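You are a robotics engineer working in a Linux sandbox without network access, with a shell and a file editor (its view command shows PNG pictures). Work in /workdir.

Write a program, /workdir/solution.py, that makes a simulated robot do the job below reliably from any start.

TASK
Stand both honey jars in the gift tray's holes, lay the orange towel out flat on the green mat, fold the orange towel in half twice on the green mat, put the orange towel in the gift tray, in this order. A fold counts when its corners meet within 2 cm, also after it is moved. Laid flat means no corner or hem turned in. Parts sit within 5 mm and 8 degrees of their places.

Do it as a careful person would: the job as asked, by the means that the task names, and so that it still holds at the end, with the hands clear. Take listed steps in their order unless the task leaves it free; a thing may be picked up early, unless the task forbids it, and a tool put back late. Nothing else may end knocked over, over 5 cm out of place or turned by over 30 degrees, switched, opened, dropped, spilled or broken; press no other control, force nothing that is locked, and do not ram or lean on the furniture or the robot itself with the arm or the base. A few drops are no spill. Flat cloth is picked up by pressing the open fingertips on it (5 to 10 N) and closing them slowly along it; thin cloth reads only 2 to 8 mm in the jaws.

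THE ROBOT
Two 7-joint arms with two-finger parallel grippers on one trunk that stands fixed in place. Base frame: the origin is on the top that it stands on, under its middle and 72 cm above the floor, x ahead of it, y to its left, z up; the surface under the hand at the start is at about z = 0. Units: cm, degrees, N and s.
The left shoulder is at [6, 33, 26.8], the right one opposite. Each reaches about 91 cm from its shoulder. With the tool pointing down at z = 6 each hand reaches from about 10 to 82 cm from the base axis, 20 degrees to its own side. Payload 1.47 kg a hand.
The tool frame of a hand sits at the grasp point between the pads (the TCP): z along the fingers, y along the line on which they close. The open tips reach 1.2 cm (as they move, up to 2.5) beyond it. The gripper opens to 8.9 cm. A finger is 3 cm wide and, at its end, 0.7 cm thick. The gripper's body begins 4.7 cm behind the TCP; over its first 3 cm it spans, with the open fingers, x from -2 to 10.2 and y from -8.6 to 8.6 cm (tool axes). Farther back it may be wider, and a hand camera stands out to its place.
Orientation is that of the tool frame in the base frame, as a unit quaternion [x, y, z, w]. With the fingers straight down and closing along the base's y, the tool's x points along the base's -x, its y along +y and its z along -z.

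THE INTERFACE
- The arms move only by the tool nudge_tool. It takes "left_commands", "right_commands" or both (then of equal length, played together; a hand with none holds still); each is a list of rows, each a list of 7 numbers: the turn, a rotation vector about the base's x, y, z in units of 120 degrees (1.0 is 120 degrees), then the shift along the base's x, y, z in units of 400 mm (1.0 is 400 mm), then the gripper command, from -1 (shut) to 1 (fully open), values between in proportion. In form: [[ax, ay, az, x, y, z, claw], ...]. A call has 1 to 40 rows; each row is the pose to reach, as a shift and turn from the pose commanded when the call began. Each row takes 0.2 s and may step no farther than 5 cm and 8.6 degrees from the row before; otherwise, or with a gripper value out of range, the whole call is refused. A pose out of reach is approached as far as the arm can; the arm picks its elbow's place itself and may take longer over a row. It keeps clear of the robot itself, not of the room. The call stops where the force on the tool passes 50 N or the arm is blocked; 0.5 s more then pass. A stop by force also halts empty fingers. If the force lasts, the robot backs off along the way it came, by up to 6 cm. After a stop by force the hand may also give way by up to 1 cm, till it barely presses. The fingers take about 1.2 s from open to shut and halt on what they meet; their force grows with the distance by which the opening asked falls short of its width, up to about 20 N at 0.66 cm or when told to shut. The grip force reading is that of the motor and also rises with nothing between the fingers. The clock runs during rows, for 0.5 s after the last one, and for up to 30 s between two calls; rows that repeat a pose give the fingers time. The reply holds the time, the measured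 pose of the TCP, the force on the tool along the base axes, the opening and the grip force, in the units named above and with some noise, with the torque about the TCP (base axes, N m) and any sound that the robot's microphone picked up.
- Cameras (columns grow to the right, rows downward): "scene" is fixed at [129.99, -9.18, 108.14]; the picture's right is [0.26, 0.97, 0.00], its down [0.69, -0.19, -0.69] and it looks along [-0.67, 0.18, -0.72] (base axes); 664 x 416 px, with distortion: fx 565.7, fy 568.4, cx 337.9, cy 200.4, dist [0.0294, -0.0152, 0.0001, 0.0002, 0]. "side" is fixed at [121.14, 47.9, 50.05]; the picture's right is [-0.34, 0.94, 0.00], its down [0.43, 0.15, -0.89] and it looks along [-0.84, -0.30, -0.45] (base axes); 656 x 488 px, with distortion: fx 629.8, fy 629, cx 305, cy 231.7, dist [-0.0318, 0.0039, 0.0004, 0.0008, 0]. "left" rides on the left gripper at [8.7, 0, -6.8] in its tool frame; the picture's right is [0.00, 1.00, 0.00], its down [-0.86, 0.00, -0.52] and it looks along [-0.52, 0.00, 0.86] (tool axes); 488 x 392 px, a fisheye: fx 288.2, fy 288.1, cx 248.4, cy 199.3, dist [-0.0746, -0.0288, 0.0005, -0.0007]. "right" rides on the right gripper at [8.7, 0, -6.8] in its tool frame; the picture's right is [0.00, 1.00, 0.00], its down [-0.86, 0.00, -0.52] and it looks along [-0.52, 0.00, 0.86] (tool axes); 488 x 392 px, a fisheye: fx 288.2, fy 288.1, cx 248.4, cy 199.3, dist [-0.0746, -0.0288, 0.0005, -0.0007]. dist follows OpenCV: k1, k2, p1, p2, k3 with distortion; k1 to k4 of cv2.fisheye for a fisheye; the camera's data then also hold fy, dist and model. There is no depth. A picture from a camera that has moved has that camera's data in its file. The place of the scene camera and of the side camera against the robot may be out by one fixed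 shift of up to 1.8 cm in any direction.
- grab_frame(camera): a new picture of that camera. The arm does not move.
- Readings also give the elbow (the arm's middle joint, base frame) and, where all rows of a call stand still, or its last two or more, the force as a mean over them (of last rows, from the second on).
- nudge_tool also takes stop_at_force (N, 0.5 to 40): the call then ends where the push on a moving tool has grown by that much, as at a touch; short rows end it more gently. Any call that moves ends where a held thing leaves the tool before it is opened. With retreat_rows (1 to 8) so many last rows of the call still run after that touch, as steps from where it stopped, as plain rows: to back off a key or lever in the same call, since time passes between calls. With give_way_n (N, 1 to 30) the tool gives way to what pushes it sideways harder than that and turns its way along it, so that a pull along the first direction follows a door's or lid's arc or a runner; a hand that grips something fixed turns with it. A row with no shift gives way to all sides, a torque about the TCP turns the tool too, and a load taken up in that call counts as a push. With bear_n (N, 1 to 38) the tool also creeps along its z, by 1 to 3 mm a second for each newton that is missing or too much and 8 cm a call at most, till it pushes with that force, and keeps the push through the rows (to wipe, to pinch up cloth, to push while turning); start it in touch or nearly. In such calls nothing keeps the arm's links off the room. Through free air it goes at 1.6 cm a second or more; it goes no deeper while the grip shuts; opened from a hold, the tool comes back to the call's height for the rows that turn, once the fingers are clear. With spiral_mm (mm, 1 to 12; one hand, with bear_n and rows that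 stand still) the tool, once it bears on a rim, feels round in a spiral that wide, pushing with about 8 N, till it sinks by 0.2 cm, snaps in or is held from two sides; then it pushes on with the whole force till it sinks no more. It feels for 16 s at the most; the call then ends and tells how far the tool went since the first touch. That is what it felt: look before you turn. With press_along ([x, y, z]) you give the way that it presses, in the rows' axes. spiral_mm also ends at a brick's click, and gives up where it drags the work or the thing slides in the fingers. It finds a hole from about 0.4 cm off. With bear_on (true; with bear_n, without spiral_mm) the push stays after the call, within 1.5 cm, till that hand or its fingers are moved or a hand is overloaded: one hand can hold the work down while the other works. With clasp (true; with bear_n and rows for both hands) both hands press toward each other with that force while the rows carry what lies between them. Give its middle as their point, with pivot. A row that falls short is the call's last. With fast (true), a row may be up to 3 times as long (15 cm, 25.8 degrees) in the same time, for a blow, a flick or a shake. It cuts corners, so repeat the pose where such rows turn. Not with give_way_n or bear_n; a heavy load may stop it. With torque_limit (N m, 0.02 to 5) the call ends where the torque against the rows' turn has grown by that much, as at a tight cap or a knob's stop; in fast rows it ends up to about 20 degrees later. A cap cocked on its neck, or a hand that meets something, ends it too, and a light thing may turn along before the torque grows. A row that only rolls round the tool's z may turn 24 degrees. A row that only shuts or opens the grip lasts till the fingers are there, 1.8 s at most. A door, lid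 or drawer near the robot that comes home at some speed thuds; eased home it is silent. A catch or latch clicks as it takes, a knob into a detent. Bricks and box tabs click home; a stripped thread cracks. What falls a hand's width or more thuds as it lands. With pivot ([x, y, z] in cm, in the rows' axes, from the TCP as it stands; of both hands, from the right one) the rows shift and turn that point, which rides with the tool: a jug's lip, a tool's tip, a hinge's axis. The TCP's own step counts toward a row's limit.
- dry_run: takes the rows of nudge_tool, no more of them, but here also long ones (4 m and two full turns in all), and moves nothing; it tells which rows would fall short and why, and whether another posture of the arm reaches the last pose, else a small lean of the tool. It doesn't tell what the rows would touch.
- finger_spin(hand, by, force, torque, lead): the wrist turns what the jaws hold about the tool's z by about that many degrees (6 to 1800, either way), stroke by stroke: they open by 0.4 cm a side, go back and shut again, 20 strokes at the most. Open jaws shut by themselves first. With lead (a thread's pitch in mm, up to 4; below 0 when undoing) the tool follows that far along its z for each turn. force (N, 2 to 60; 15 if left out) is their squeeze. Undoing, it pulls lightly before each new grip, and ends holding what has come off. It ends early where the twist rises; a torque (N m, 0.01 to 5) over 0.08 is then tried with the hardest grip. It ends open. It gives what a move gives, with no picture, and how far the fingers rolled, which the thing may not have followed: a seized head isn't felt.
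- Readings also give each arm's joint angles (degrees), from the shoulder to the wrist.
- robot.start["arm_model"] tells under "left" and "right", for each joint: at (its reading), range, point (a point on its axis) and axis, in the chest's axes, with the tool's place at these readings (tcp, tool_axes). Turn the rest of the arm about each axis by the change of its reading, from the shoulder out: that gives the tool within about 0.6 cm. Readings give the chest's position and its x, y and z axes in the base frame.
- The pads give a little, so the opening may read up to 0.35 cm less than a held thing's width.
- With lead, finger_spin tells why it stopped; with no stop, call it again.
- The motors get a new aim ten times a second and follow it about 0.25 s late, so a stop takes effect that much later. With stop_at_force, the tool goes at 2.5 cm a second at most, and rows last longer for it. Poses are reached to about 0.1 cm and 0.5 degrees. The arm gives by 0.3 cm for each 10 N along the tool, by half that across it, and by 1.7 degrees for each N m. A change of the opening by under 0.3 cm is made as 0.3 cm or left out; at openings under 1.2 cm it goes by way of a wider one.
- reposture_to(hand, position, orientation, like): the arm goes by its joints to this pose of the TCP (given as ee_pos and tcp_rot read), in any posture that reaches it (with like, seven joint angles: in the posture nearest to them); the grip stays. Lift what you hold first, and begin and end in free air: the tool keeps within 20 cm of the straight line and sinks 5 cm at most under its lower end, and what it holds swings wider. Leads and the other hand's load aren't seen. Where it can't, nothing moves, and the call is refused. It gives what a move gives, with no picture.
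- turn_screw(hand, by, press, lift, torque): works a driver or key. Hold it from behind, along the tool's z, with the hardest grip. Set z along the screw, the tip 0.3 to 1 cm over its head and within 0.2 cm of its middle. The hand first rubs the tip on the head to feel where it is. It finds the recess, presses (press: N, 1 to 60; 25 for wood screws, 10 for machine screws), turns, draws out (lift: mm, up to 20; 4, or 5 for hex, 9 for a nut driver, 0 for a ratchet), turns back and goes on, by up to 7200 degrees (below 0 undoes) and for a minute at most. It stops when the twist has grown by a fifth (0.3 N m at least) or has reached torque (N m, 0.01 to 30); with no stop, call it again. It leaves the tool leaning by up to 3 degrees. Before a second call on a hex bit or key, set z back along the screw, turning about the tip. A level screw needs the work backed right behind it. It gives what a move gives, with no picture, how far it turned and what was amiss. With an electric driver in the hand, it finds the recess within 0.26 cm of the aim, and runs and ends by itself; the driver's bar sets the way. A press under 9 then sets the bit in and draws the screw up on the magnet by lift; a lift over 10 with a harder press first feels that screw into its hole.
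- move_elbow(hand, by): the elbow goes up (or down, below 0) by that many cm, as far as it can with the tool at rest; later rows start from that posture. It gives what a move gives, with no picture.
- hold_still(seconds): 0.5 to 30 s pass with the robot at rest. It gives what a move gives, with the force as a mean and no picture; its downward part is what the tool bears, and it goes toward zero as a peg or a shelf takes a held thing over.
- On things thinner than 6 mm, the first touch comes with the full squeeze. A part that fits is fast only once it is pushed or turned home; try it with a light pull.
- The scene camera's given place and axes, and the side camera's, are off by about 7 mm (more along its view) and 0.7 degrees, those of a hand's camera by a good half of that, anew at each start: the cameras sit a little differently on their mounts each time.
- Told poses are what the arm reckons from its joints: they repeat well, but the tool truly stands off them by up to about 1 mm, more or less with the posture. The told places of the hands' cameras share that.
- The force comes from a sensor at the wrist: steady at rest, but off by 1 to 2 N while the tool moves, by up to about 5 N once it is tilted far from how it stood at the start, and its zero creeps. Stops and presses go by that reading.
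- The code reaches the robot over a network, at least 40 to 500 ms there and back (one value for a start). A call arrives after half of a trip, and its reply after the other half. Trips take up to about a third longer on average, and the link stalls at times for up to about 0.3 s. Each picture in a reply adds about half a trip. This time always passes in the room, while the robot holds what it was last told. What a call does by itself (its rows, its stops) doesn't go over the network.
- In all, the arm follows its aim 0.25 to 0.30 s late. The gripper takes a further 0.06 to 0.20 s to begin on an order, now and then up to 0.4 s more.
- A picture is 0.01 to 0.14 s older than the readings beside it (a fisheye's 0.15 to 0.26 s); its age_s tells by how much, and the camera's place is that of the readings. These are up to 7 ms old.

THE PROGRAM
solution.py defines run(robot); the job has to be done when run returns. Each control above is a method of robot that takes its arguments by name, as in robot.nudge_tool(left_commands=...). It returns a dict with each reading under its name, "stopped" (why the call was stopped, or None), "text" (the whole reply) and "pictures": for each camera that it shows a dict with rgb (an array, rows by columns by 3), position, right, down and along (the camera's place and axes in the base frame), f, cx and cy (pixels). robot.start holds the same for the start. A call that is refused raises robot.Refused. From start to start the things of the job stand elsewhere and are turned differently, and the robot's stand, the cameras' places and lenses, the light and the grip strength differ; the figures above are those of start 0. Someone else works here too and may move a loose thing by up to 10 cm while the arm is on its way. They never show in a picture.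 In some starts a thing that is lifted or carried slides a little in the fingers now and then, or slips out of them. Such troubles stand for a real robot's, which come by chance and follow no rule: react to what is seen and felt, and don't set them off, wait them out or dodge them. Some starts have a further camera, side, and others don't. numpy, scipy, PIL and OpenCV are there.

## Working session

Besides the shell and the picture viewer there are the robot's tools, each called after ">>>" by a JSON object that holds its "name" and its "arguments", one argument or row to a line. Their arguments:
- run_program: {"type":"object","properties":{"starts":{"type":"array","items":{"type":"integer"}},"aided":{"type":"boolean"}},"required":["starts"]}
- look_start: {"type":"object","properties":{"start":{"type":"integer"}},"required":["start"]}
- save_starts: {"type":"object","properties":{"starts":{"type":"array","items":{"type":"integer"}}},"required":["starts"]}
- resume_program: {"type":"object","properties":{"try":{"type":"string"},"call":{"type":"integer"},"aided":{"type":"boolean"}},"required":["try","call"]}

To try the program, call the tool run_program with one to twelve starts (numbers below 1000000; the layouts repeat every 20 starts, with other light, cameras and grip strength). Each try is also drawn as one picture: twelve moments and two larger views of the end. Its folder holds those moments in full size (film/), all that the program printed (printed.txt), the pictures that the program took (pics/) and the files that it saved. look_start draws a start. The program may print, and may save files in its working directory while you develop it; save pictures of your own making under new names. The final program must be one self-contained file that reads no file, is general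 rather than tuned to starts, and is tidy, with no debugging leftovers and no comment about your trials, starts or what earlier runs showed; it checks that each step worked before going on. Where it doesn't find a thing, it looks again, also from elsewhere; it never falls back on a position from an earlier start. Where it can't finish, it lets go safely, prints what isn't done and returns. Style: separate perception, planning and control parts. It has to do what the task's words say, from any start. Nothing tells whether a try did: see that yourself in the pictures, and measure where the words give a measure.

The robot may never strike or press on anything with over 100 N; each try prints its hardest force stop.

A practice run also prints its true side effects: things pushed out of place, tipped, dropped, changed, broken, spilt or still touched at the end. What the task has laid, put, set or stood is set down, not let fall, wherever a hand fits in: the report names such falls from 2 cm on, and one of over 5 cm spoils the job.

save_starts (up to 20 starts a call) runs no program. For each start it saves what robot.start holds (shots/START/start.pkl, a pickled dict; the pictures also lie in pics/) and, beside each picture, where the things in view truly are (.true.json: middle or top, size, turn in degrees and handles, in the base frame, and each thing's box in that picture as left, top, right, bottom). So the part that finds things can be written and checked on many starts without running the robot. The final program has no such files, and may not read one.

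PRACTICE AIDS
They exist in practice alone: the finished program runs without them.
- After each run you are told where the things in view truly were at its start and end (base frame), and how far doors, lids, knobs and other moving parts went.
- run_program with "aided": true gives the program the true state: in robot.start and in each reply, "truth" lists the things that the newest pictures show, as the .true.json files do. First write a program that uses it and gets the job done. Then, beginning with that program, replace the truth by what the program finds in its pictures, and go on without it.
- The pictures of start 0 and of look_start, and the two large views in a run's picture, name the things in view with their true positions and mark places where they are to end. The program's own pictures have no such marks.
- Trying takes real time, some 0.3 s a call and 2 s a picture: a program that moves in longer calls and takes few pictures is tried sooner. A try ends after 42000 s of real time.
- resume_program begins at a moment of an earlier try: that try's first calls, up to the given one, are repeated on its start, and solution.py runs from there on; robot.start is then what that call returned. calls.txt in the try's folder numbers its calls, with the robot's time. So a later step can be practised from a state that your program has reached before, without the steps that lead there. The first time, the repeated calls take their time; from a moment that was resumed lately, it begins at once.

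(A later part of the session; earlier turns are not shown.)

```bash
cd /workdir && cat src/c_planning.py src/d_control.py
```

```text
# ----------------------------------------------------------------- planning

def pose(xy, z, yaw=180., lean=(0., 0.), gap=0.):
    """A hand's pose. At yaw 180 its camera is on the far side; lean is where and how far the fingers point."""
    return np.array([xy[0], xy[1], z, yaw, lean[0], lean[1], gap], float)


def changed(old, xy=None, z=None, yaw=None, lean=None, gap=None, shift=(0., 0., 0.)):
    new = old.copy()
    for part, value in ((slice(0, 2), xy), (2, z), (3, yaw), (slice(4, 6), lean), (6, gap)):
        if value is not None:
            new[part] = value
    new[:3] += shift
    return new


def raised(old, by):
    return changed(old, shift=(0., 0., by))


def orientation(p):
    lean = Rotation.from_rotvec([p[5], -p[4], 0], degrees=True)
    return lean * Rotation.from_euler('z', p[3], degrees=True) * Rotation.from_quat([0, 1, 0, 0])


def pose_of(xyz, turned, yaw, gap):
    """The pose of a hand at that place and in that orientation; of its yaws, the one nearest to the given one."""
    fingers = turned.apply([0, 0, 1])
    lean = unit(fingers[:2]) * np.degrees(np.arccos(np.clip(-fingers[2], -1, 1)))
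    upright = Rotation.from_rotvec([-lean[1], lean[0], 0], degrees=True) * turned
    return pose(xyz, xyz[2], nearest_turn(bearing(upright.apply([-1, 0, 0])), yaw, 360.), lean, gap)


def other_than(hand):
    return HANDS[hand == 'left']


def nearest_hand(xy):
    return min(HANDS, key=lambda hand: np.linalg.norm(xy - SHOULDER[hand]))


def easy_yaw(hand, xy):
    """The yaw at which the wrist is in the middle of its range."""
    return bearing(xy - SHOULDER[hand]) + 180.


def lean_to_reach(hand, xy):
    """Close to its shoulder or to the trunk a hand has to point its fingers toward them."""
    inward = SHOULDER[hand] - xy
    return (unit(inward) * np.interp(np.linalg.norm(inward), [11., 14., 22.], [36., 22., 0.])
            - unit(xy) * np.interp(np.linalg.norm(xy), [8., 15.], [20., 0.]))


def wrists_have_room(station):
    wrists = {hand: (p[:3] - orientation(p).apply([0, 0, WRIST_TO_TOOL]))[:2] for hand, p in station.items()}
    return all(np.linalg.norm(wrist - SHOULDER[hand]) > 21.5 and np.linalg.norm(wrist) > 14.5
               for hand, wrist in wrists.items())


def level_lean(hand, xy, yaw):
    """The least lean that reaches the place with both fingertips at one height, if there is such a lean."""
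    leans = (pitch * heading(yaw) for pitch in sorted(range(-27, 28, 3), key=abs))
    return next((lean for lean in leans if wrists_have_room({hand: pose(xy, 0., yaw, lean)})), lean_to_reach(hand, xy))


def fingertips(hand, xy, height=0., yaw=180., gap=0., lean=(0., 0.)):
    """The pose that has the fingertips at that height over xy."""
    xy, pressing = np.asarray(xy), gap > 2. and height < 1.
    p = pose(xy, height, yaw, lean + (level_lean(hand, xy, yaw) if pressing else lean_to_reach(hand, xy)), gap)
    length = np.interp(gap, [4., 5., 6., 7., 8., FULL_GAP], [2.5, 2.4, 2.25, 2., 1.65, 1.2])
    p[:3] -= orientation(p).apply([0, 0, length])
    return raised(p, np.abs(orientation(p).as_matrix()[2, :2]) @ [1.2, .7])


def watching(xy, height, yaw=180., pitch=13.):
    """The pose that has the camera at that height over xy; at a pitch of 31 it looks straight down."""
    p = pose(xy, height, yaw, -pitch * heading(yaw), FULL_GAP)
    p[:3] -= orientation(p).apply(CAMERA_IN_TOOL)
    return p


def parked(hand):
    return pose(SHOULDER[hand] * [1, 1.55] + [25, 0], 28., gap=FULL_GAP)


def way_round(hand, start, goal, height, parts=5):
    """Up to the height, in an arc round the shoulder, and down to the goal."""
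    def polar(p):
        out = p[:2] - SHOULDER[hand]
        lean = complex(*p[4:6]) / complex(*heading(p[3]))
        return np.array([np.linalg.norm(out), bearing(out), max(p[2], height), p[3], lean.real, lean.imag])

    way = [changed(start, z=max(start[2], height))]
    for radius, azimuth, z, yaw, ahead, aside in np.linspace(polar(start), polar(goal), parts + 1)[1:]:
        lean = ahead * heading(yaw) + aside * heading(yaw + 90)
        way.append(pose(SHOULDER[hand] + radius * heading(azimuth), z, yaw, lean, goal[6]))
    return way + [goal]


def jar_walls(jars):
    return np.array([[*(jar + JAR_RADIUS * heading(angle)), z]
                     for jar in jars for angle in range(0, 360, 20) for z in (4., 6., 8.1)]).reshape(-1, 3)


def compartment_of(tray):
    return Rectangle(tray.place(*COMPARTMENT), nearest_turn(tray.turn, 0.), COMPARTMENT_SIZE)


def tray_rims(tray):
    return np.concatenate([np.linspace([*a, TRAY_RIM], [*b, TRAY_RIM], 40)
                           for corners in (tray.corners(), compartment_of(tray).corners())
                           for a, b in zip(corners, np.roll(corners, 1, 0))])


def clearance(grip, obstacles):
    """The room between the open gripper at that pose and those points."""
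    points = (obstacles - grip[:3]) @ orientation(grip).as_matrix()
    boxes = (([-1.5, -4.6, 0.], [1.5, 4.6, 2.5]), ([-1.5, -6., -2.], [1.5, 6., 0.]),
             ([-2., -8.6, -4.7], [2., 8.6, -2.]), ([-2., -8.6, -12.], [12., 8.6, -4.7]))
    return min(np.linalg.norm(points - np.clip(points, low, high), axis=1).min(initial=2.) for low, high in boxes)


def jar_grips(hand, jar, hole, others):
    """Pairs of poses, for taking the jar and for setting it in the hole, that keep it upright; the best first."""
    def choices(place, z, pitch):
        needed = lean_to_reach(hand, place)
        for off in range(-90, 91, 15):
            yaw = easy_yaw(hand, place) + off
            grip = pose(place, z, yaw, pitch * heading(yaw), JAR_GAP)
            room = clearance(grip, jar_walls(others))
            if room > .4 and grip[4:6] @ unit(needed) >= np.linalg.norm(needed) - 2:
                yield abs(off) / 30 - 2 * room, grip

    pairs = [(pitch / 5 + cost + more, take, put) for pitch in (0., 12., 20., 26., 32.)
             for cost, take in choices(jar, JAR_GRIP, pitch)
             for more, put in choices(hole, JAR_GRIP + TRAY_FLOOR, pitch)]
    return [pair[1:] for pair in sorted(pairs, key=lambda pair: pair[0])]


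def rightings(hand, middle, axis, spot, obstacles):
    """Pairs of poses for taking a fallen jar and for holding it over the spot, turned by up to 90 degrees toward upright."""
    tilt, easy = np.degrees(np.arccos(axis[2])), easy_yaw(hand, middle[:2])
    turn, needed = tilt if tilt < 80 else 90. if tilt < 105 else tilt - 90., lean_to_reach(hand, middle[:2])
    lids = [bearing(axis)] if 15 < tilt < 165 else easy + np.array([180., 135., 225., 90., 270.])
    for side, lid, depth in product((1, -1), lids, (1., 1.9)):
        yaw = nearest_turn(lid + 90. + 90. * side, easy, 360.)
        pitch = np.clip(needed @ heading(yaw), side * turn - 70., side * turn + 45.)
        take = pose(middle[:2], middle[2], yaw, needed + (pitch - needed @ heading(yaw)) * heading(yaw), JAR_GAP)
        take[:3] += (.3 + axis[2]) * axis - orientation(take).apply([0, 0, depth])
        if abs(yaw - easy) < 150. and clearance(take, obstacles) > .15:
            pitch -= side * turn
            yaw = easy_yaw(hand, spot) - 90. * (pitch < -15.)
            yield take, pose(spot, 9., yaw, pitch * heading(yaw))


def freeing(hand, middle, axis, spot, obstacles):
    """Poses between which the fingers, astride a lying jar, slide it into the open."""
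    offsets = middle[:2] - obstacles[:, :2]
    distances = np.linalg.norm(offsets, axis=1)
    shift = 3.5 * unit(unit(distances ** -4) @ offsets) if distances.min() < 8. else 6. * unit(spot - middle[:2])
    yaw = nearest_turn(bearing(axis), easy_yaw(hand, middle[:2]))
    return [fingertips(hand, xy, middle[2] + .75 * JAR_RADIUS, yaw, 3.5) for xy in (middle[:2], middle[:2] + shift)]


def distance_to_way(way, xy):
    points = np.concatenate([np.linspace(a[:2], b[:2], 8) for a, b in zip(way, way[1:])])
    return np.linalg.norm(points - xy, axis=1).min()


def both_hands(middle, span, height, line=-90., yaw=180., lean=(0., 0.), gap=0.):
    """Poses for both hands, span apart; line is the bearing from the left fingertips to the right ones."""
    half = heading(line) * span / 2
    return {hand: fingertips(hand, middle + side * half, height, yaw, gap, lean) for hand, side in zip(HANDS, (-1, 1))}


def in_turn(*stations):
    """Joins poses for several hands into a way for each."""
    return {hand: [station[hand] for station in stations] for hand in stations[0]}


def tip_grip(hand, tip, inward, deeper):
    """The pose for pinching a corner that lies alone."""
    gap = 4.4 + deeper
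    at = tip + (gap / 2 + .3 + deeper) * inward
    return fingertips(hand, at, 0., nearest_turn(bearing(inward) + 90., (easy_yaw(hand, at) + 180) / 2), gap)


def laying_down(start, end, span, hanging):
    """Stations that trail cloth from both hands, from start toward end.

    The way sinks at 45 degrees, but less steeply while the cloth touches down, so that its hem is drawn out.
    """
    length, along, drop = np.linalg.norm(end - start), unit(end - start), hanging + 1.2
    spare = max(length - drop, 3.)
    for part in np.linspace(0, 1, 9):
        done = min(part * drop + spare * np.interp(part, [0, .25, 1], [0, .6, 1]), length)
        yield both_hands(start + along * done, span, hanging + 2. - part * drop)


def combing(sheet, span, brink, crease, most_roll):
    """Stations that take a sheet, lifted by its middle line, to lie doubled with its crease at that place.

    The halves are turned to face the robot, hung over the table's edge and drawn back across it, which keeps
    them straight and together. The hands roll toward the halves, so that the outer one isn't drawn shorter.
    """
    hanging, y = sheet.size[1] / 2, crease[1]

    def across(x, height, roll):
        return both_hands(np.array([x, y]), span, height, yaw=90., lean=(roll, 0.))

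    roll = next((roll for roll in range(most_roll, 0, -5) if wrists_have_room(across(crease[0], 1., roll))), 0)
    turning = np.linspace([*sheet.middle, sheet.turn], [min(brink - 8., 46.), y, -90.], 7)
    return [*(both_hands(np.array(xy), span, hanging + 1.5, line, line + 180.) for *xy, line in turning),
            *[across(brink + 3., hanging + 1.5, most_roll + 10.)] * 3, across(brink + 3., .57 * hanging, most_roll + 10.),
            across(brink - .77 * hanging, .57 * hanging, roll + 10.), across(crease[0], 1., roll)]


def squaring(sheet, by):
    """Stations that draw a flat sheet out along one diagonal, so that its skew changes by that many degrees."""
    diagonal = np.array([24. * np.sign(by), -34.]) @ sheet.axes()
    span, line = np.linalg.norm(diagonal), bearing(diagonal)
    return [both_hands(sheet.middle, span + more, 0., line, line + 270.) for more in (0., .85 * abs(by) + .3)]


def unbending(hand, tip, inward):
    """A way on which one finger stays while the other works a corner to and fro, which takes the crease out of it."""
    yaw = nearest_turn(bearing(inward) + 90., 180.)
    return [fingertips(hand, tip + (4.8 - gap / 2) * inward, .2, yaw, gap) for gap in (1.6, 4.4, 2.6, 4.8)]


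def pressing_out(hand, packet, height):
    """Ways on which one finger holds the packet while the other strokes its hem away from the spine."""
    def astride(behind_spine, gap):
        spot = packet.place(2. - packet.size[0] / 2, packet.size[1] / 2 - behind_spine - gap / 2)
        return fingertips(hand, spot, height, nearest_turn(packet.turn, 135.), gap)

    return [(astride(1.4, 4.5), astride(1.4, 7.5)), (astride(6., 3.), astride(6., 8.))]


def raising_spine(packet):
    """The right hand's poses for pinching a pleat into the packet's closed corner and for holding that up."""
    spot, outward = packet.place(*(packet.size / 2 - [4.2, 1.3])), heading(packet.turn + 90.)
    return [fingertips('right', spot, height, packet.turn + 90., gap, pitch * outward)
            for height, gap, pitch in ((.3, 6.8, 15.), (8.5, 0., 40.))]


def clamping_spine(packet, pleat):
    """The left hand's way to have the spine between its fingers, where that slopes down from the raised pleat."""
    frame = Rotation.from_euler('z', packet.turn, degrees=True)
    turned = frame * Rotation.align_vectors([(.69, -.24, .68), (.1, -.9, -.42)], [(1, 0, 0), (0, 0, 1)])[0]
    middle = pleat + frame.apply([-3.3, 2.3, -2.7])
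    return [pose_of(middle + turned.apply([0., 0., depth]), turned, packet.turn + 135., 6.) for depth in (-8., .5)]


def over_the_rim(held, compartment):
    """The low way on which a packet, held by its spine at that place, is drawn into the compartment from its side.

    Its closed end droops more than the other, so the hand tilts that end up and draws it out as it touches down.
    """
    def station(xy, height, tilt, roll):
        return fingertips('left', xy, height, compartment.turn + 183., lean=np.array([tilt, -roll]) @ compartment.axes())

    return [station(held + [1., 3.], 5., 14., 40.)] + [
        station(compartment.place(x, y), *rest)
        for x, y, *rest in ((0., -19.6, 5., 12., 35.), (0., -13.6, 9., 13., 38.), (.3, -7.6, 10., 16., 45.),
                            (.8, -2.6, 8., 14., 45.), (1.1, 1.7, 5., 12., 40.), (-.2, 4., 1.8, 18., 27.))]


def laying_lane(mat, brink):
    """The start and end of the way on which the towel is laid; on a short table it starts between the arms."""
    end = np.array([brink + 2.5, mat.middle[1] - 1.])
    if end[0] - TOWEL_WIDTH < 23.:
        return np.array([11., 1.]), np.array([end[0], 3.])
    return np.array([max(end[0] - TOWEL_WIDTH - 9., 19.), end[1]]), end


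def spreading_place(mat):
    """Where the towel is to lie flat: far out on the mat, and a little askew if it has to pass the robot's foot."""
    far, right = min(mat.corners()[:, 0].max() - 3.7, 56.), mat.corners()[:, 1].min() + 3.
    foot = SHOULDER['left'][0] + FOOT_RADIUS
    if far - TOWEL_WIDTH > foot:
        return Rectangle(TOWEL_SIZE / 2 + [far - TOWEL_WIDTH, right], 0., TOWEL_SIZE)
    return Rectangle(TOWEL_SIZE / 2 + [foot - 1.3, right], -5., TOWEL_SIZE)


# ------------------------------------------------------------------ control

class Arms:
    """Moves the two hands along straight lines between poses and keeps the newest readings."""

    def __init__(self, robot):
        self.robot = robot
        self.readings = dict(robot.start)
        self.aim = {}
        for hand in HANDS:
            self.aim[hand] = pose((0, 0), 0, gap=FULL_GAP)
            self.adopt_measured(hand)

    def at(self, hand):
        return np.array(self.readings[hand + '_ee_pos'], float)

    def turned(self, hand):
        return Rotation.from_quat(self.readings[hand + '_tcp_rot'])

    def tips(self, hand):
        return self.at(hand) + self.turned(hand).apply([0, 0, 2.5])

    def span(self):
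        return np.linalg.norm(self.tips('left') - self.tips('right'))

    def width(self, hand):
        return self.readings[hand + '_grip_width']

    def call(self, control, **arguments):
        try:
            reply = getattr(self.robot, control)(**arguments)
        except self.robot.Refused as refusal:
            raise Setback(f'{control} was refused: {refusal}')
        self.readings.update(reply)
        return reply

    def adopt_measured(self, hand):
        self.aim[hand] = pose_of(self.at(hand), self.turned(hand), self.aim[hand][3], self.aim[hand][6])

    def commands(self, paths):
        rows = {}
        for hand, poses in paths.items():
            back = self.turned(hand).inv()
            rows[hand + '_commands'] = [
                [*((orientation(p) * back).as_rotvec(degrees=True) / 120).tolist(),
                 *((p[:3] - self.at(hand)) / 40).tolist(),
                 float(np.clip(2 * p[6] / FULL_GAP - 1, -1, 1))] for p in poses]
        return rows

    def interpolate(self, ways, step, turn):
        """Cuts the ways, lists of poses of equal length for each hand, into rows that keep in step."""
        paths = {hand: [] for hand in ways}
        last = {hand: changed(self.aim[hand], xy=self.at(hand)[:2], z=self.at(hand)[2]) for hand in ways}
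        for stops in zip(*ways.values()):
            stops = dict(zip(ways, stops))
            legs = [stops[hand] - last[hand] for hand in ways]
            count = int(np.ceil(max(max(np.linalg.norm(d[:3]) / step, (abs(d[3]) + np.linalg.norm(d[4:6])) / turn, 1)
                                    for d in legs)))
            for hand, d in zip(ways, legs):
                paths[hand] += [last[hand] + d * k / count for k in range(1, count + 1)]
            last = stops
        return paths

    def follow(self, ways, step=4.5, turn=7., **options):
        """Moves through the ways and returns why the move was stopped, or None."""
        paths = self.interpolate(ways, step, turn)
        count = len(next(iter(paths.values())))
        for first in range(0, count, 40):
            part = {hand: poses[first:first + 40] for hand, poses in paths.items()}
            stopped = self.call('nudge_tool', **self.commands(part), **options)['stopped']
            for hand, poses in part.items():
                self.aim[hand] = poses[-1].copy()
            if stopped or 'bear_n' in options or any(self.is_off(hand) for hand in part):
                for hand in part:
                    self.adopt_measured(hand)
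                return stopped or (None if 'bear_n' in options else 'fell short')
        return None

    def is_off(self, hand):
        twist = (orientation(self.aim[hand]) * self.turned(hand).inv()).magnitude()
        return np.linalg.norm(self.aim[hand][:3] - self.at(hand)) > 1.5 or np.degrees(twist) > 3

    def can_follow(self, ways):
        return 'fall short' not in self.robot.dry_run(**self.commands(self.interpolate(ways, 60., 60.)))['text']

    def reposture(self, hand, goal):
        """Goes to the pose with the elbow straight up and the wrist in the middle of its range."""
        azimuth, mirror = bearing(goal[:2] - SHOULDER[hand]), np.sign(SHOULDER[hand][1])
        like = [-mirror * azimuth, -15., 0., 110., 0., 75., mirror * (goal[3] - azimuth - 180.)]
        self.call('reposture_to', hand=hand, position=goal[:3].tolist(),
                  orientation=orientation(goal).as_quat().tolist(), like=np.array(like).tolist())
        self.aim[hand] = changed(goal, gap=self.aim[hand][6])
        self.adopt_measured(hand)

    def contortion(self, hand):
        """How awkwardly the arm stands: over 1 with the elbow far out to one side or the wrist flipped over."""
        wrist = self.at(hand) - self.turned(hand).apply([0, 0, WRIST_TO_TOOL])
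        aside = (self.readings[hand + '_elbow'][:2] - SHOULDER[hand]) @ normal(unit(wrist[:2] - SHOULDER[hand]))
        return max(abs(aside) / 24., abs(self.readings[hand + '_joint angles'][4]) / 125.)


class Hands(Arms):
    """What the hands can do with jars and cloth. A skill that doesn't work raises Setback."""

    def move(self, ways, **options):
        stopped = self.follow(ways, **options)
        if stopped:
            raise Setback(stopped)

    def is_in_the_way(self, hand, way, room):
        return distance_to_way([self.aim[other_than(hand)], *way], self.at(hand)[:2]) < room

    def travel(self, goals, height=16.):
        """Takes empty hands to their goals over everything that stands on the table; an idle hand makes room."""
        def ways():
            return {hand: way_round(hand, self.aim[hand], goal, height) + [goal] for hand, goal in goals.items()}

        for other in set(HANDS) - set(goals):
            if self.aim[other][6] > 2. and self.is_in_the_way(other, *ways().values(), 27.):
                self.rest([other])
            elif self.is_in_the_way(other, *ways().values(), 13.):
                raise Setback('the hands are in the way of each other')
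        if max(map(self.contortion, goals)) > 1. or self.follow(ways()):
            self.rest(list(goals))
            self.move(ways())

    def raise_elbows(self, hands):
        for hand in hands:
            if self.contortion(hand) > .25:
                with suppress(Setback):
                    self.call('move_elbow', hand=hand, by=15.)

    def rest(self, hands):
        """Takes empty hands aside and there, well apart, brings their arms out of any awkward posture."""
        apart = {hand: (self.at(hand) - self.at(other_than(hand)))[:2] for hand in hands}
        if any(np.linalg.norm(offset) < 16. for offset in apart.values()):
            self.follow({hand: [changed(self.aim[hand], shift=(*7. * unit(offset), 0.))] for hand, offset in apart.items()},
                        step=.5, stop_at_force=12.)
        stuck = self.follow({hand: way_round(hand, self.aim[hand], parked(hand), 18.) for hand in hands})
        if stuck:
            for hand in sorted(hands, key=lambda hand: np.linalg.norm(self.at(hand) - parked(hand)[:3])) * 2:
                out = self.at(hand)[:2] - SHOULDER[hand]
                xy = SHOULDER[hand] + unit(out) * np.clip(np.linalg.norm(out), 28., 34.)
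                self.follow({hand: [changed(self.aim[hand], z=max(self.at(hand)[2], 14.))]})
                self.follow({hand: [changed(self.aim[hand], xy=xy, z=24.)]})
                self.follow({hand: way_round(hand, self.aim[hand], parked(hand), 18.)})
        for hand in hands:
            if (stuck or self.contortion(hand) > .4) and self.at(hand)[2] > 18. and self.span() > 42.:
                with suppress(Setback):
                    self.reposture(hand, parked(hand))

    def picture(self, hand, goal, **others):
        self.travel({hand: goal, **others})
        return self.snapshot(hand)

    def snapshot(self, hand):
        return self.call('grab_frame', camera=hand)['pictures'][hand]

    def set_gap(self, hands, gap):
        self.follow({hand: [changed(self.aim[hand], gap=gap)] * 2 for hand in hands})

    def lower(self, hand, goal, force):
        """Goes to the goal unless the hand touches something first, and tells whether it did."""
        return self.follow({hand: [goal]}, step=.5, stop_at_force=force) is not None

    def rise(self, hands, by=6.):
        up = {hand: [raised(self.aim[hand], by)] for hand in hands}
        if self.follow(up, step=by / 3):
            self.move(up, step=by / 3)

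    def let_go(self, hands, gap=4.):
        self.set_gap(hands, gap)
        with suppress(Setback):
            self.rise(hands)

    def take_jar(self, hand, grip):
        self.travel({hand: raised(grip, 5.3)}, 12.)
        if self.lower(hand, grip, 5.):
            raise Setback('the fingers met something beside the jar')
        self.set_gap([hand], 0.)
        if abs(self.width(hand) - 2 * JAR_RADIUS) > .5:
            raise Setback('the jar is not in the fingers')

    def seat_jar(self, hand, seated):
        """Lowers the held jar into a hole, feeling for it if the jar lands on the rim."""
        self.lower(hand, raised(seated, -.6), 4.)
        if 1.4 < self.at(hand)[2] - seated[2] < 2.8:
            self.follow({hand: [self.aim[hand]] * 3}, bear_n=8., spiral_mm=5., press_along=[0, 0, -1])
        if self.at(hand)[2] > seated[2] + 1.6:
            raise Setback('the jar did not go into the hole')

    def reach_down(self, poses):
        self.travel({hand: raised(p, 5.) for hand, p in poses.items()}, 12.)
        self.raise_elbows(poses)
        self.follow({hand: [raised(p, .45)] for hand, p in poses.items()}, step=.5, stop_at_force=15.)
        if any(np.linalg.norm(self.at(hand) - p[:3]) > 1.8 for hand, p in poses.items()):
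            raise Setback('the fingers do not get down to the cloth')

    def bear(self, ways, force, **options):
        """Lets the fingertips' push on the cloth build up, and keeps it along the ways."""
        self.follow({hand: [self.aim[hand]] * 8 + way for hand, way in ways.items()},
                    step=.8, turn=5., bear_n=force, press_along=[0, 0, -1], **options)

    def pinch(self, grips, force=7., gathered=1.3):
        self.reach_down(grips)
        self.gather(grips, gathered, force)

    def gather(self, hands, gathered, force):
        """Presses the open fingertips on the cloth, gathers a ridge between them, shuts on it and lifts it a little."""
        self.bear({hand: [changed(self.aim[hand], gap=gap) for gap in np.linspace(self.aim[hand][6], gathered, 7)]
                   for hand in hands}, force)
        self.set_gap(hands, 0.)
        self.rise(hands, 2.)
        self.check_held(hands)

    def pin(self, hand):
        """Holds the cloth under the fingertips down till that hand is moved again."""
        self.bear({hand: []}, 8., bear_on=True)

    def stroke(self, ways, force=4.):
        """Bears on the cloth under the fingertips, takes it along the ways and lifts off."""
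        self.bear({hand: [raised(p, .45) for p in way] for hand, way in ways.items()}, force)
        self.rise(ways)

    def rub(self, ways, force=4.):
        """Reaches down to the first pose of each way and strokes slowly through the others."""
        self.reach_down({hand: way[0] for hand, way in ways.items()})
        self.stroke({hand: [p for a, b in zip(way, way[1:]) for p in np.linspace(a, b, 8)] for hand, way in ways.items()}, force)

    def holds(self, hand):
        return self.aim[hand][6] < .5 and self.width(hand) >= ONE_LAYER

    def check_held(self, hands):
        if not all(self.holds(hand) for hand in hands):
            raise Setback('the fingers are empty')

    def put_back(self, hands):
        """Lowers the hands till they or what they hold touch down, and lets go."""
        self.follow({hand: [changed(self.aim[hand], z=3.1)] for hand in hands}, step=1., stop_at_force=4.)
        self.let_go(hands, max(4., *(self.width(hand) + 2.2 for hand in hands)))

    def carry(self, ways, step=3.):
        self.move(ways, step=step)
        self.check_held(ways)

    def stretch(self, middle, height, widest):
        """Draws the hands apart till the cloth between them is taut, or to the widest, and returns their distance."""
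        self.follow(in_turn(both_hands(middle, widest, height)), step=.25, stop_at_force=2.5)
        self.check_held(HANDS)
        return self.span() - .2
```

```bash
cd /workdir && sed -n 1,420p src/e_job.py
```

```text
# ------------------------------------------------------------------ the job

class Job:
    def __init__(self, robot):
        self.hands = Hands(robot)
        self.mounts = {hand: np.zeros(6) for hand in HANDS}
        self.mat = self.brink = self.tray = self.hem_phase = None

    # Looking

    def look(self, hand, goal, **others):
        return View(self.hands.picture(hand, goal, **others), self.mounts[hand])

    def search(self, what, lookouts, find):
        """Looks from one place after another till find makes the thing out."""
        for xy, height in lookouts:
            hand = nearest_hand(np.array(xy))
            other = other_than(hand)
            found = find(self.look(hand, watching(xy, height), **{other: parked(other)}))
            if found is not None:
                return found
        raise Setback(f'{what} is nowhere to be seen')

    def survey(self):
        """Finds the mat, and by its straight sides how the hand cameras truly sit."""
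        self.hands.reposture('right', pose((35, -30), 30))
        self.hands.reposture('left', pose((38, 22), 32))
        mat = self.search('the mat', [((40, 12), 46), ((40, -20), 46), ((40, 40), 46)], rough_mat)
        over = np.array([max(mat.middle[0], 32.), mat.middle[1]])
        pictures = [('left', self.hands.picture('left', watching(over + [0, y], height, yaw, pitch), right=parked('right')))
                    for y, height, yaw, pitch in ((-7, 42, 100, 31), (0, 46, 180, 20), (11, 40, 260, 25))]
        mat = Rectangle.around(np.concatenate([mat_points(View(picture)) for _, picture in pictures]))
        pictures += [('right', self.hands.picture('right', watching(over - [0, 8], 42, yaw, 25.), left=parked('left')))
                     for yaw in (200, 265)]
        self.mat, self.mounts = fit_mat(pictures, mat)
        self.brink = find_brink(View(pictures[0][1], self.mounts['left']), self.mat)

    def beside_mat(self, x, y):
        return np.array([max(self.mat.middle[0] + x, 30.), self.mat.middle[1] + y])

    def locate_tray(self):
        lookouts = [(self.beside_mat(x, y), 44) for x, y in ((4, 37), (12, 30), (-4, 42), (4, -37))]
        self.tray = self.search('the tray', lookouts, find_tray)

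    def loose_jars(self, hand, seated):
        """Where jars stand beside the tray; if there are none, one that has fallen is stood there first."""
        def find(view):
            lids = [lid for lid in find_lids(view, view.origin[:2], 32.)
                    if self.tray.outside(view.on_level(view.pixels(np.r_[lid, JAR_HEIGHT]), HOLE_RIM)) > -1.
                    and self.tray.outside(lid) > 1. and clear_of_robot(lid) > 0]
            righted = (self.right_jar(hand, near, 5., seated) for near in ([] if lids else find_stray_jars(view, seated)))
            return lids or next(([jar] for jar in righted if jar is not None), None)

        lookouts = [(self.beside_mat(x, y), 40) for x, y in ((2, 14), (4, 42), (8, -5), (-8, 0), (0, -20), (-12, 55))]
        return self.search('a jar', lookouts, find)

    def silhouette(self, xy, height=46., hand='left', z=.3, **others):
        return towel_on_mat(self.look(hand, watching(xy, height), **others), self.mat, self.brink, z)

    def measure(self, expected, z=.3):
        """Looks at the towel where it should lie as that rectangle; returns its silhouette and true rectangle."""
        cloth = self.silhouette(expected.middle, min(max(expected.size) + 6., 46.), z=z, right=parked('right'))
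        return cloth, cloth.rectangle(expected.size)

    def look_into_tray(self):
        rough = compartment_of(self.tray)
        view = self.look('left', watching(rough.place(2., 0.), 31.))
        return view, find_compartment(view, rough)

    def locate_heap(self):
        lookouts = [(self.beside_mat(x, y), 44) for x, y in ((5, -22), (5, 5), (15, -35), (-5, -40))]
        with suppress(Setback):
            return self.search('the towel', lookouts, lambda view: find_heap(view, self.mat, self.tray))
        self.locate_tray()
        view, compartment = self.look_into_tray()
        return compartment.place(*np.clip(compartment.local(towel_in_tray(view, compartment).inside.mean(0)), -3.5, 3.5))

    # The jars

    def stand_jars(self):
        self.locate_tray()
        hand = nearest_hand(self.tray.middle)
        holes = sorted(HOLES, key=lambda hole: np.linalg.norm(self.tray.place(*hole) - SHOULDER[hand]))
        if np.linalg.norm(lean_to_reach(hand, self.tray.place(*holes[0]))) < 5:
            holes.reverse()
        for count, hole in enumerate(holes):
            self.fill_hole(hand, hole, holes[:count])

    def look_closely(self, hand, xy, height, off=0.):
        return self.look(hand, fingertips(hand, xy, height, easy_yaw(hand, xy) + off, FULL_GAP))

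    def fill_hole(self, hand, hole, filled):
        for count in range(7):
            place, seated = self.tray.place(*hole), [self.tray.place(*other) for other in filled]
            for off in (-60., 60., 0.) if count else (0.,):
                view = self.look_closely(hand, place, 17., off)
                if any(np.linalg.norm(lid - place) < 1.1 for lid in find_lids(view, place, 5., JAR_HEIGHT + TRAY_FLOOR)):
                    return
            try:
                place = find_hole(view, place)
                if place is None:
                    raise Setback('the hole is not where it was')
                self.move_jar(hand, place, seated)
            except Setback:
                self.free_hands()
                self.locate_tray()
                with suppress(Setback):
                    self.right_jar(hand, self.tray.place(*np.mean(HOLES, axis=0)), 9., seated)
                self.free_hands()
        raise Setback('a jar does not stand in its hole')

    def move_jar(self, hand, hole, seated):
        jars = sorted(self.loose_jars(hand, seated), key=lambda jar: min(
            np.linalg.norm(jar - hole), 2 * np.linalg.norm(jar - self.open_spot(hand))))
        others = jars[1:] + seated
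        for take, put in jar_grips(hand, jars[0], hole, others)[:12]:
            if self.hands.can_follow({hand: way_round(hand, self.hands.aim[hand], take, 16.)
                                      + way_round(hand, take, put, 16.)}):
                break
        else:
            raise Setback('the jar is out of reach')
        view = self.look(hand, changed(take, z=19., gap=FULL_GAP))
        lids = [lid for lid in find_lids(view, jars[0], 14.) if all(np.linalg.norm(lid - other) > 2. for other in others)]
        if not lids:
            self.right_jar(hand, jars[0], 9., others)
        lids = [lid for lid in lids if np.linalg.norm(lid - jars[0]) < 2.]
        if not lids:
            raise Setback('the jar is not where it was')
        take = changed(take, xy=lids[0])
        self.hands.take_jar(hand, take)
        take, put = changed(take, gap=0.), changed(put, gap=0.)
        way = way_round(hand, take, raised(put, 5.), JAR_GRIP + TRAY_RIM + 2.)
        if any(distance_to_way(way, other) < 8.2 for other in others):
            way = way_round(hand, take, raised(put, 5.), JAR_GRIP + JAR_HEIGHT + 3.)
        self.hands.carry({hand: way})
        try:
            self.hands.seat_jar(hand, put)
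        except Setback:
            self.hands.carry({hand: way_round(hand, self.hands.aim[hand], raised(take, 3.), 18.)})
            raise
        self.hands.let_go([hand], JAR_GAP - .3)

    def open_spot(self, hand):
        return SHOULDER[hand] + 46. * unit(self.mat.middle + [13., -15.] - SHOULDER[hand])

    def right_jar(self, hand, near, reach, seated):
        """Stands the jar that has fallen near that place on the mat and returns where; None if there is no jar."""
        hands, spot = self.hands, self.open_spot(hand)
        obstacles = np.r_[tray_rims(self.tray), jar_walls(seated)]
        for _ in range(6):
            over = SHOULDER[hand] + unit(near - SHOULDER[hand]) * np.clip(np.linalg.norm(near - SHOULDER[hand]), 19., 62.)
            views = [self.look_closely(hand, over, 20., off) for off in (-90., 0., 90.)]
            for jar in find_standing_jars(views, near, reach):
                if all(np.linalg.norm(jar - other) > 3. for other in seated):
                    return jar
            jar = fit_jar(views, near, reach, seated)
            if jar is None:
                return None
            middle, axis = jar
            for take, put in rightings(hand, middle, axis, spot, obstacles):
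                if hands.can_follow({hand: way_round(hand, hands.aim[hand], take, 16.)}):
                    hands.take_jar(hand, take)
                    hands.carry({hand: way_round(hand, hands.aim[hand], put, 17. if self.tray.outside(near) < 9. else 8.)})
                    hands.put_back([hand])
                    hands.rest([hand])
                    near, reach = spot, 7.
                    break
            else:
                start, end = freeing(hand, middle, axis, spot, obstacles)
                hands.rub({hand: [raised(start, .5), end]}, 3.)
                near, reach = end[:2], 7.
        raise Setback('a jar lies on its side')

    # Spreading the towel

    def insist(self, hands, pinch):
        """Calls pinch, with the number of the try, till it doesn't fail."""
        for count in range(2):
            try:
                return pinch(count)
            except Setback:
                self.hands.put_back([hand for hand in hands if self.hands.at(hand)[2] < 8.] or hands)
        return pinch(2)

    def take_tip(self, hand, over, direction, **others):
        """Pinches the corner that sticks out farthest in that direction."""
        def pinch(count):
            tip = self.silhouette(over, 36., hand, **others).tip(direction)
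            self.hands.pinch({hand: tip_grip(hand, *tip, .4 * count)})

        self.insist([hand], pinch)

    def lane(self):
        """The x along which the towel is trailed, well away from the table's edge."""
        return min(self.brink - 19., 36.)

    def trail(self, hand):
        """Trails the towel, held anywhere, over the mat; the left hand takes the corner that comes last."""
        x, y = self.lane(), self.mat.middle[1]
        side, first, clear = (1, min(y + 22., 28.), 42.) if hand == 'left' else (-1, y - 33., 24.)
        top = pose((x, first), 42.)
        self.hands.carry({hand: [changed(self.hands.aim[hand], z=clear), top, top, top] + [
            pose((x, first - side * along), z, lean=(0., -side * lean)) for along, z, lean in ((2, 39, 0), (42, 21, 15), (49, 4.5, 25))]})
        self.hands.let_go([hand], 6.)
        self.take_tip('left', (max(x, 31.), first - 22. * side), heading(90 * side), right=parked('right'))

    def take_heap(self, hand, heap):
        """Pinches the towel anywhere."""
        grip, other = fingertips(hand, heap, .3, 180., 7.), other_than(hand)
        self.hands.travel({other: parked(other), hand: raised(grip, 7.)})
        self.hands.lower(hand, grip, 4.)
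        self.hands.gather([hand], 2., 5.)

    def take_corner(self):
        """Gets a corner of the towel into the left hand."""
        if not any(map(self.hands.holds, HANDS)):
            heap = self.locate_heap()
            if self.mat.outside(heap) < -6.:
                self.take_tip('left', (max(heap[0], 32.), heap[1]), heading(-55.), right=parked('right'))
            else:
                self.take_heap('left' if heap[1] > self.mat.middle[1] else 'right', heap)
        if self.hands.holds('right'):
            self.trail('right')

    def take_diagonal(self, middle):
        """From one corner in the left hand to opposite corners in both; returns their distance."""
        hands, x = self.hands, self.lane() - 1.
        top, over = fingertips('left', (x, -2.), 53., lean=25. * heading(-50)), (max(x + 1., 31.), 8.)
        for _ in range(4):
            hands.carry({'left': [changed(hands.aim['left'], z=max(hands.aim['left'][2], 24.)), top, top, top,
                                  raised(top, -2.), pose((x + 1., 32), 37.), pose((x + 1., 37), 29.)]})
            tail = None
            with suppress(Setback):
                tail = self.silhouette(over, 36., 'right').tip(heading(-90))[0]
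            if tail is None or tail[1] > 18.:
                hands.travel({'right': parked('right')})
                self.trail('left')
                continue
            self.take_tip('right', over, heading(-90))
            hands.carry(in_turn(both_hands(middle, 30., 30.)))
            span = hands.stretch(middle, 30., 47.)
            if span > TOWEL_LENGTH - 4.:
                return span
            self.keep_towel_in('right')
            self.trail('right')
        raise Setback('the hands do not get opposite corners')

    def take_long_hem(self):
        """From any heap to both hands holding the ends of a long hem; returns their distance."""
        hands, near = self.hands, min(self.brink - 24., 25.)
        y = self.mat.middle[1] + near - 29.
        start, end = np.array([min(self.brink - 4., 53.), y]), np.array([near, y])
        self.take_corner()
        span = self.take_diagonal(start)
        self.lay(start, end, span, 25.)
        hands.carry(in_turn(*[both_hands(end, span - 3., 7.)] * 2))
        view = View(hands.snapshot('right'), self.mounts['right'])
        hand, side = ('left', 1) if stripe_bearing(view, end + [3.5, 14. - span / 2]) > 0 else ('right', -1)
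        hands.carry(in_turn(both_hands(end, span, .8)))
        hands.let_go([hand])
        self.take_tip(hand, (min(start[0] - 7., 44.), y + 8. * side), heading(25 * side))

        middle = np.array([30., self.mat.middle[1] - 1.])
        hands.carry(in_turn(both_hands(middle, 26., 34.)))
        span = hands.stretch(middle, 34., 42.)
        if not TOWEL_WIDTH - 1. < span < TOWEL_LENGTH - 1.7:
            self.keep_towel_in(hand)
            raise Setback('the hands do not hold a long hem')
        return span

    def lay(self, start, end, span, hanging):
        first, *stations = laying_down(start, end, span, hanging)
        self.hands.carry(in_turn(first, first))
        self.hands.carry(in_turn(*stations), step=2.5)

    def spread(self):
        """Lays the towel flat and returns its rectangle.

        The held hem is let go just beyond the table's edge, where its creases fall open, and then drawn back.
        One hand or the other has the towel all that time.
        """
        hands, place, (start, end) = self.hands, spreading_place(self.mat), laying_lane(self.mat, self.brink)
        self.lay(start, end, self.take_long_hem(), TOWEL_WIDTH - 1.)
        hands.let_go(['left'])
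        cloth = self.silhouette((self.brink - 16., end[1] + 3.), 42.)
        seen = cloth.rectangle(place.size)
        if abs(seen.size[1] - TOWEL_LENGTH) > 6. or cloth.outline[:, 0].min() > self.brink - 17.:
            raise Setback('the towel did not open out')

        sheet = replace(seen, middle=seen.place((TOWEL_WIDTH - seen.size[0]) / 2, 0.), size=place.size)
        spots = {'left': (-6., 17.), 'right': (-12.5, -14.)} if place.turn else {'left': (-12.5, 16.), 'right': (-12.5, -16.)}
        hands.reach_down({'left': fingertips('left', sheet.place(*spots['left']))})
        hands.pin('left')
        hands.let_go(['right'])
        hands.reach_down({'right': fingertips('right', sheet.place(*spots['right']))})
        hands.stroke({hand: [fingertips(hand, place.place(*spot))] for hand, spot in spots.items()})
        return self.square_up(self.smooth_corners(place))

    def smooth_corners(self, sheet):
        """Strokes out the corners that are bent or turned in, and returns the flat towel's rectangle."""
        for tolerance in (.55, .8, 1.):
            cloth, sheet = self.measure(replace(sheet, size=TOWEL_SIZE))
            bent = [corner for corner in sheet.corners() if clear_of_robot(corner) > 6.
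                    and cloth.missing(corner) > tolerance + np.clip(self.mat.outside(corner) + 1., 0., 1.)]
            if not bent or tolerance > .8 or cloth.flaw(sheet) > 7. or sheet.size[1] < TOWEL_LENGTH - 2.5:
                break
            for corner in bent:
                self.smooth_corner(sheet, corner)
        if bent or cloth.flaw(sheet) > 1. or not sheet.has_size(TOWEL_SIZE, .9):
            raise Setback('the towel does not lie flat')
        self.hem_phase = sum(cloth.stripe_phase(sheet.place(-sheet.size[0] / 2, y), sheet.axes()[0]) for y in (-8., 0., 8.))
        return sheet

    def square_up(self, sheet):
        """Gives the flat towel the skew at which its corners come to lie on one another."""
        for _ in range(2):
            if abs(BEST_SKEW - sheet.skew) > .8:
                self.hands.rub(in_turn(*squaring(sheet, BEST_SKEW - sheet.skew)))
                sheet = self.measure(sheet)[1]
        return sheet

    def smooth_corner(self, sheet, corner):
        """One hand holds the long hem down while the other strokes along it and out over the corner."""
        end, side = np.sign(sheet.local(corner))
        hand, other = HANDS[::int(side)]

        def on_hem(which, inside):
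            return fingertips(which, corner - np.array([1.4 * end, inside * side]) @ sheet.axes(), 0., 180. + sheet.turn)

        self.hands.reach_down({hand: on_hem(hand, 9.), other: on_hem(other, 31.)})
        self.hands.pin(other)
        self.hands.stroke({hand: [on_hem(hand, -1.5)]}, 2.5)
        self.hands.rise([other])

    # Folding

    def lift_middle(self, sheet, doubled, inset):
        """Pinches both ends of the sheet's middle line; tells whether all layers come up, and evenly."""
        hands, (gap, force) = self.hands, (5.6, 11.) if doubled else (4., 7.)
        try:
            hands.pinch(both_hands(sheet.middle, sheet.size[0] - 2 * inset, 0., sheet.turn, 180. + sheet.turn, gap=gap), force)
            hands.rise(HANDS, 3.)
            even = not doubled or is_even(
                [towel_on_mat(View(hands.snapshot(hand), self.mounts[hand]), self.mat, self.brink).sides(sheet, end)
                 for hand, end in zip(HANDS, (-1, 1))])
        except Setback:
            return False
        return even and all((2.6 if doubled and hand == 'right' else 1.5) * ONE_LAYER < hands.width(hand) < .8 for hand in HANDS)

    def smooth_middle(self, sheet):
        """Draws a ridge along the sheet's middle line flat again, and returns the sheet's new rectangle."""
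        for count in range(4):
            cloth, smoothed = self.measure(sheet)
            slack, end = max((sheet.size[1] - cloth.sides(sheet, end).sum(), end) for end in (-1, 1))
            if not .6 < slack < 9. or count == 3:
                break
            middle = sheet.place(max(end * (sheet.size[0] / 2 - 3.), 20. - sheet.middle[0]), 0.)
            self.hands.rub(in_turn(*(both_hands(middle, span, 0., sheet.turn - 90., sheet.turn + 180.)
                                     for span in (20., 21. + slack))), 3.)
        if cloth.flaw(smoothed) > 1.4 or not smoothed.has_size(sheet.size, 1.2):
            raise Setback('the towel is out of shape')
        return smoothed

    def fold(self, sheet, doubled):
        """Folds the sheet in half along its own x and returns the new rectangle, whose crease faces the robot."""
        hands, size = self.hands, np.array([sheet.size[1] / 2, sheet.size[0]])
        for count in range(3):
            if count:
                sheet = self.smooth_middle(sheet)
            if self.lift_middle(sheet, doubled, (1.6 if doubled else 1.4) + .4 * count):
                break
            hands.put_back(HANDS)
        else:
            raise Setback('the towel does not come up evenly')
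        crease = np.array([min(self.brink - 4., 56.) - size[0], max(self.mat.corners()[:, 1].min() + size[1] / 2 + 2.5, 0.)])
        hands.carry(in_turn(*combing(sheet, hands.span(), self.brink, crease, 35 if doubled else 20)), step=2.2)
        hands.set_gap(HANDS, 3.)
        hands.move({hand: [changed(hands.aim[hand], shift=(-3., 0., 0.), lean=hands.aim[hand][4:6] - [7., 0.])] for hand in HANDS}, step=1.5)
        hands.rise(HANDS)
        hands.rest(HANDS)
        cloth, folded = self.measure(Rectangle(crease + [size[0] / 2, 0.], 0., size), z=.6)
        if not (folded.has_size(size, 1.8) if doubled else hems_meet(cloth, folded)):
            raise Setback('the corners of the fold do not meet')
        return folded

    def unbend_corners(self, folded):
        """Makes the open corners of the towel, folded once, lie down, and returns its new rectangle."""
        self.hands.rub({hand: unbending(hand, folded.place(*(folded.size / 2 * [1, side])), -unit([1, side] @ folded.axes()))
                        for hand, side in zip(HANDS, (1, -1))}, 6.)
        return self.measure(folded, z=.6)[1]

    def press_out(self, hand, packet, height):
        for way in pressing_out(hand, packet, height):
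            self.hands.rub({hand: way}, 6.5)

    def make_corners_meet(self, look, height):
        """Smooths the packet that look shows till its corners meet, and returns its rectangle."""
        for tolerance in (1.3, 1.55, 1.7):
            cloth, packet = look()
            if parting(cloth, packet, self.hem_phase) < tolerance and packet.has_size(PACKET_SIZE, 1.):
                return packet
            if tolerance > 1.6 or not packet.has_size(PACKET_SIZE, 1.8):
                raise Setback('the corners of the folds do not meet')
            self.press_out('left', packet, height)

    def fold_twice(self, sheet):
        """Returns the packet's rectangle; its spine is on its own plus y side and its corners are at its minus x end."""
        folded = self.fold(self.unbend_corners(self.fold(sheet, doubled=False)), doubled=True)
        self.press_out('right', folded.crosswise(), .5)
        turned = Rectangle(np.array([np.clip(self.mat.middle[0] + 5., 30., 39.), self.mat.middle[1] - 7.]), 0., PACKET_SIZE)
        self.hands.rub({'left': [fingertips('left', place.middle, .3, place.turn + 90., 7.8) for place in (folded.crosswise(), turned)]})
        return self.make_corners_meet(lambda: self.measure(turned, z=.6), .5)

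    # Packing

    def take_spine(self, packet):
        """The right hand holds the packet's spine up, so that the left can clamp all layers flat at its middle."""
        hands, (pleat, held_up) = self.hands, raising_spine(packet)
```

```bash
cd /workdir && sed -n 421,900p src/e_job.py
```

```text
        hands.pinch({'right': pleat}, 6., 1.8)
        hands.carry({'right': [held_up]}, step=2.)
        way = clamping_spine(packet, hands.tips('right'))
        hands.travel({'left': changed(way[0], shift=(0., 9., 8.))})
        hands.move({'left': way}, step=2.5)
        hands.carry({'left': [changed(way[-1], gap=gap) for gap in (3., 1.5, 0., 0.)]})
        along, outward = packet.axes()
        hands.move({'right': [changed(held_up, shift=(*2. * along, -1.))]})
        hands.set_gap(['right'], 4.)
        hands.move({'right': [changed(hands.aim['right'], shift=(*(x * along + y * outward), z))
                              for x, y, z in ((2., -4., 5.), (2., -20., 12.))]})

    def pack(self, packet):
        """Draws the packet into the tray by its spine."""
        self.locate_tray()
        compartment = self.look_into_tray()[1]
        self.take_spine(self.measure(packet, z=.6)[1])
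        self.hands.carry({'left': over_the_rim(self.hands.tips('left')[:2], compartment)}, step=2.)
        self.hands.let_go(['left'], 3.)
        self.make_corners_meet(self.packet_in_tray, TRAY_FLOOR + .5)

    def packet_in_tray(self):
        """The packed towel's silhouette and rectangle, apart from its closed corner, which may stand up a little."""
        cloth = towel_in_tray(*self.look_into_tray())
        cloth.disregard(cloth.rectangle(PACKET_SIZE).corners()[2], 9.)
        return cloth, cloth.rectangle(PACKET_SIZE)

    # After a setback

    def bring_down(self, holding):
        """Takes the held towel over the mat and lowers it till it lies there."""
        hands = self.hands
        shift = [self.lane() - 3., self.mat.middle[1] - 8.] - np.mean([hands.tips(hand)[:2] for hand in holding], axis=0)
        clear = 16. if len(holding) == 2 else 36.
        hands.follow({hand: [raised(hands.aim[hand], max(16. - hands.at(hand)[2], 0.))]
                      + [fingertips(hand, hands.tips(hand)[:2] + shift, z, hands.aim[hand][3])
                         for z in (max(hands.tips(hand)[2], clear), 6.)] for hand in holding}, step=3.)

    def keep_towel_in(self, hand):
        """Leaves the towel in that hand, or else in the other, and takes the free hand out of the way."""
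        hands = self.hands
        if all(map(hands.holds, HANDS)):
            self.bring_down(HANDS)
        free = [other_than(hand)] if hands.holds(hand) else [each for each in HANDS if not hands.holds(each)]
        hands.let_go(free, 6.)
        hands.rest(free)

    def free_hands(self):
        """Sets down whatever the hands hold and takes them aside."""
        hands = self.hands
        hands.call('hold_still', seconds=1.)
        holding = [hand for hand in HANDS if hands.holds(hand)]
        if holding and max(map(hands.width, holding)) < 3.:
            if len(holding) == 1:
                self.keep_towel_in(*holding)
            self.bring_down(holding)
        if holding:
            hands.put_back(holding)
        for hand in HANDS:
            if hands.at(hand)[2] < 16.:
                hands.let_go([hand], max(hands.width(hand), JAR_GAP))
        hands.rest(HANDS)

    def recover(self, keep_hold):
        """Gets ready to spread the towel anew; a corner that is still held saves looking for one."""
        if keep_hold:
            with suppress(Setback):
                return self.keep_towel_in('left')
        self.free_hands()

    def fold_and_pack(self):
        """Goes through all steps of the towel, and from the beginning again where one does not come out well."""
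        for attempt in range(ATTEMPTS):
            began = self.hands.readings['time']
            try:
                return self.pack(self.fold_twice(self.spread()))
            except Setback:
                if attempt == ATTEMPTS - 1:
                    raise
                self.recover(keep_hold=self.hands.readings['time'] - began > 30.)


def run(robot):
    job = Job(robot)
    steps = [(job.survey, 'find the mat'), (job.stand_jars, 'stand both jars in the holes'),
             (job.fold_and_pack, 'lay the towel flat, fold it twice and put it in the tray')]
    try:
        while steps:
            steps[0][0]()
            steps.pop(0)
    except Setback as setback:
        print(f'Not done, because {setback}:', '; '.join(name for _, name in steps))
    with suppress(Setback):
        job.free_hands()
```

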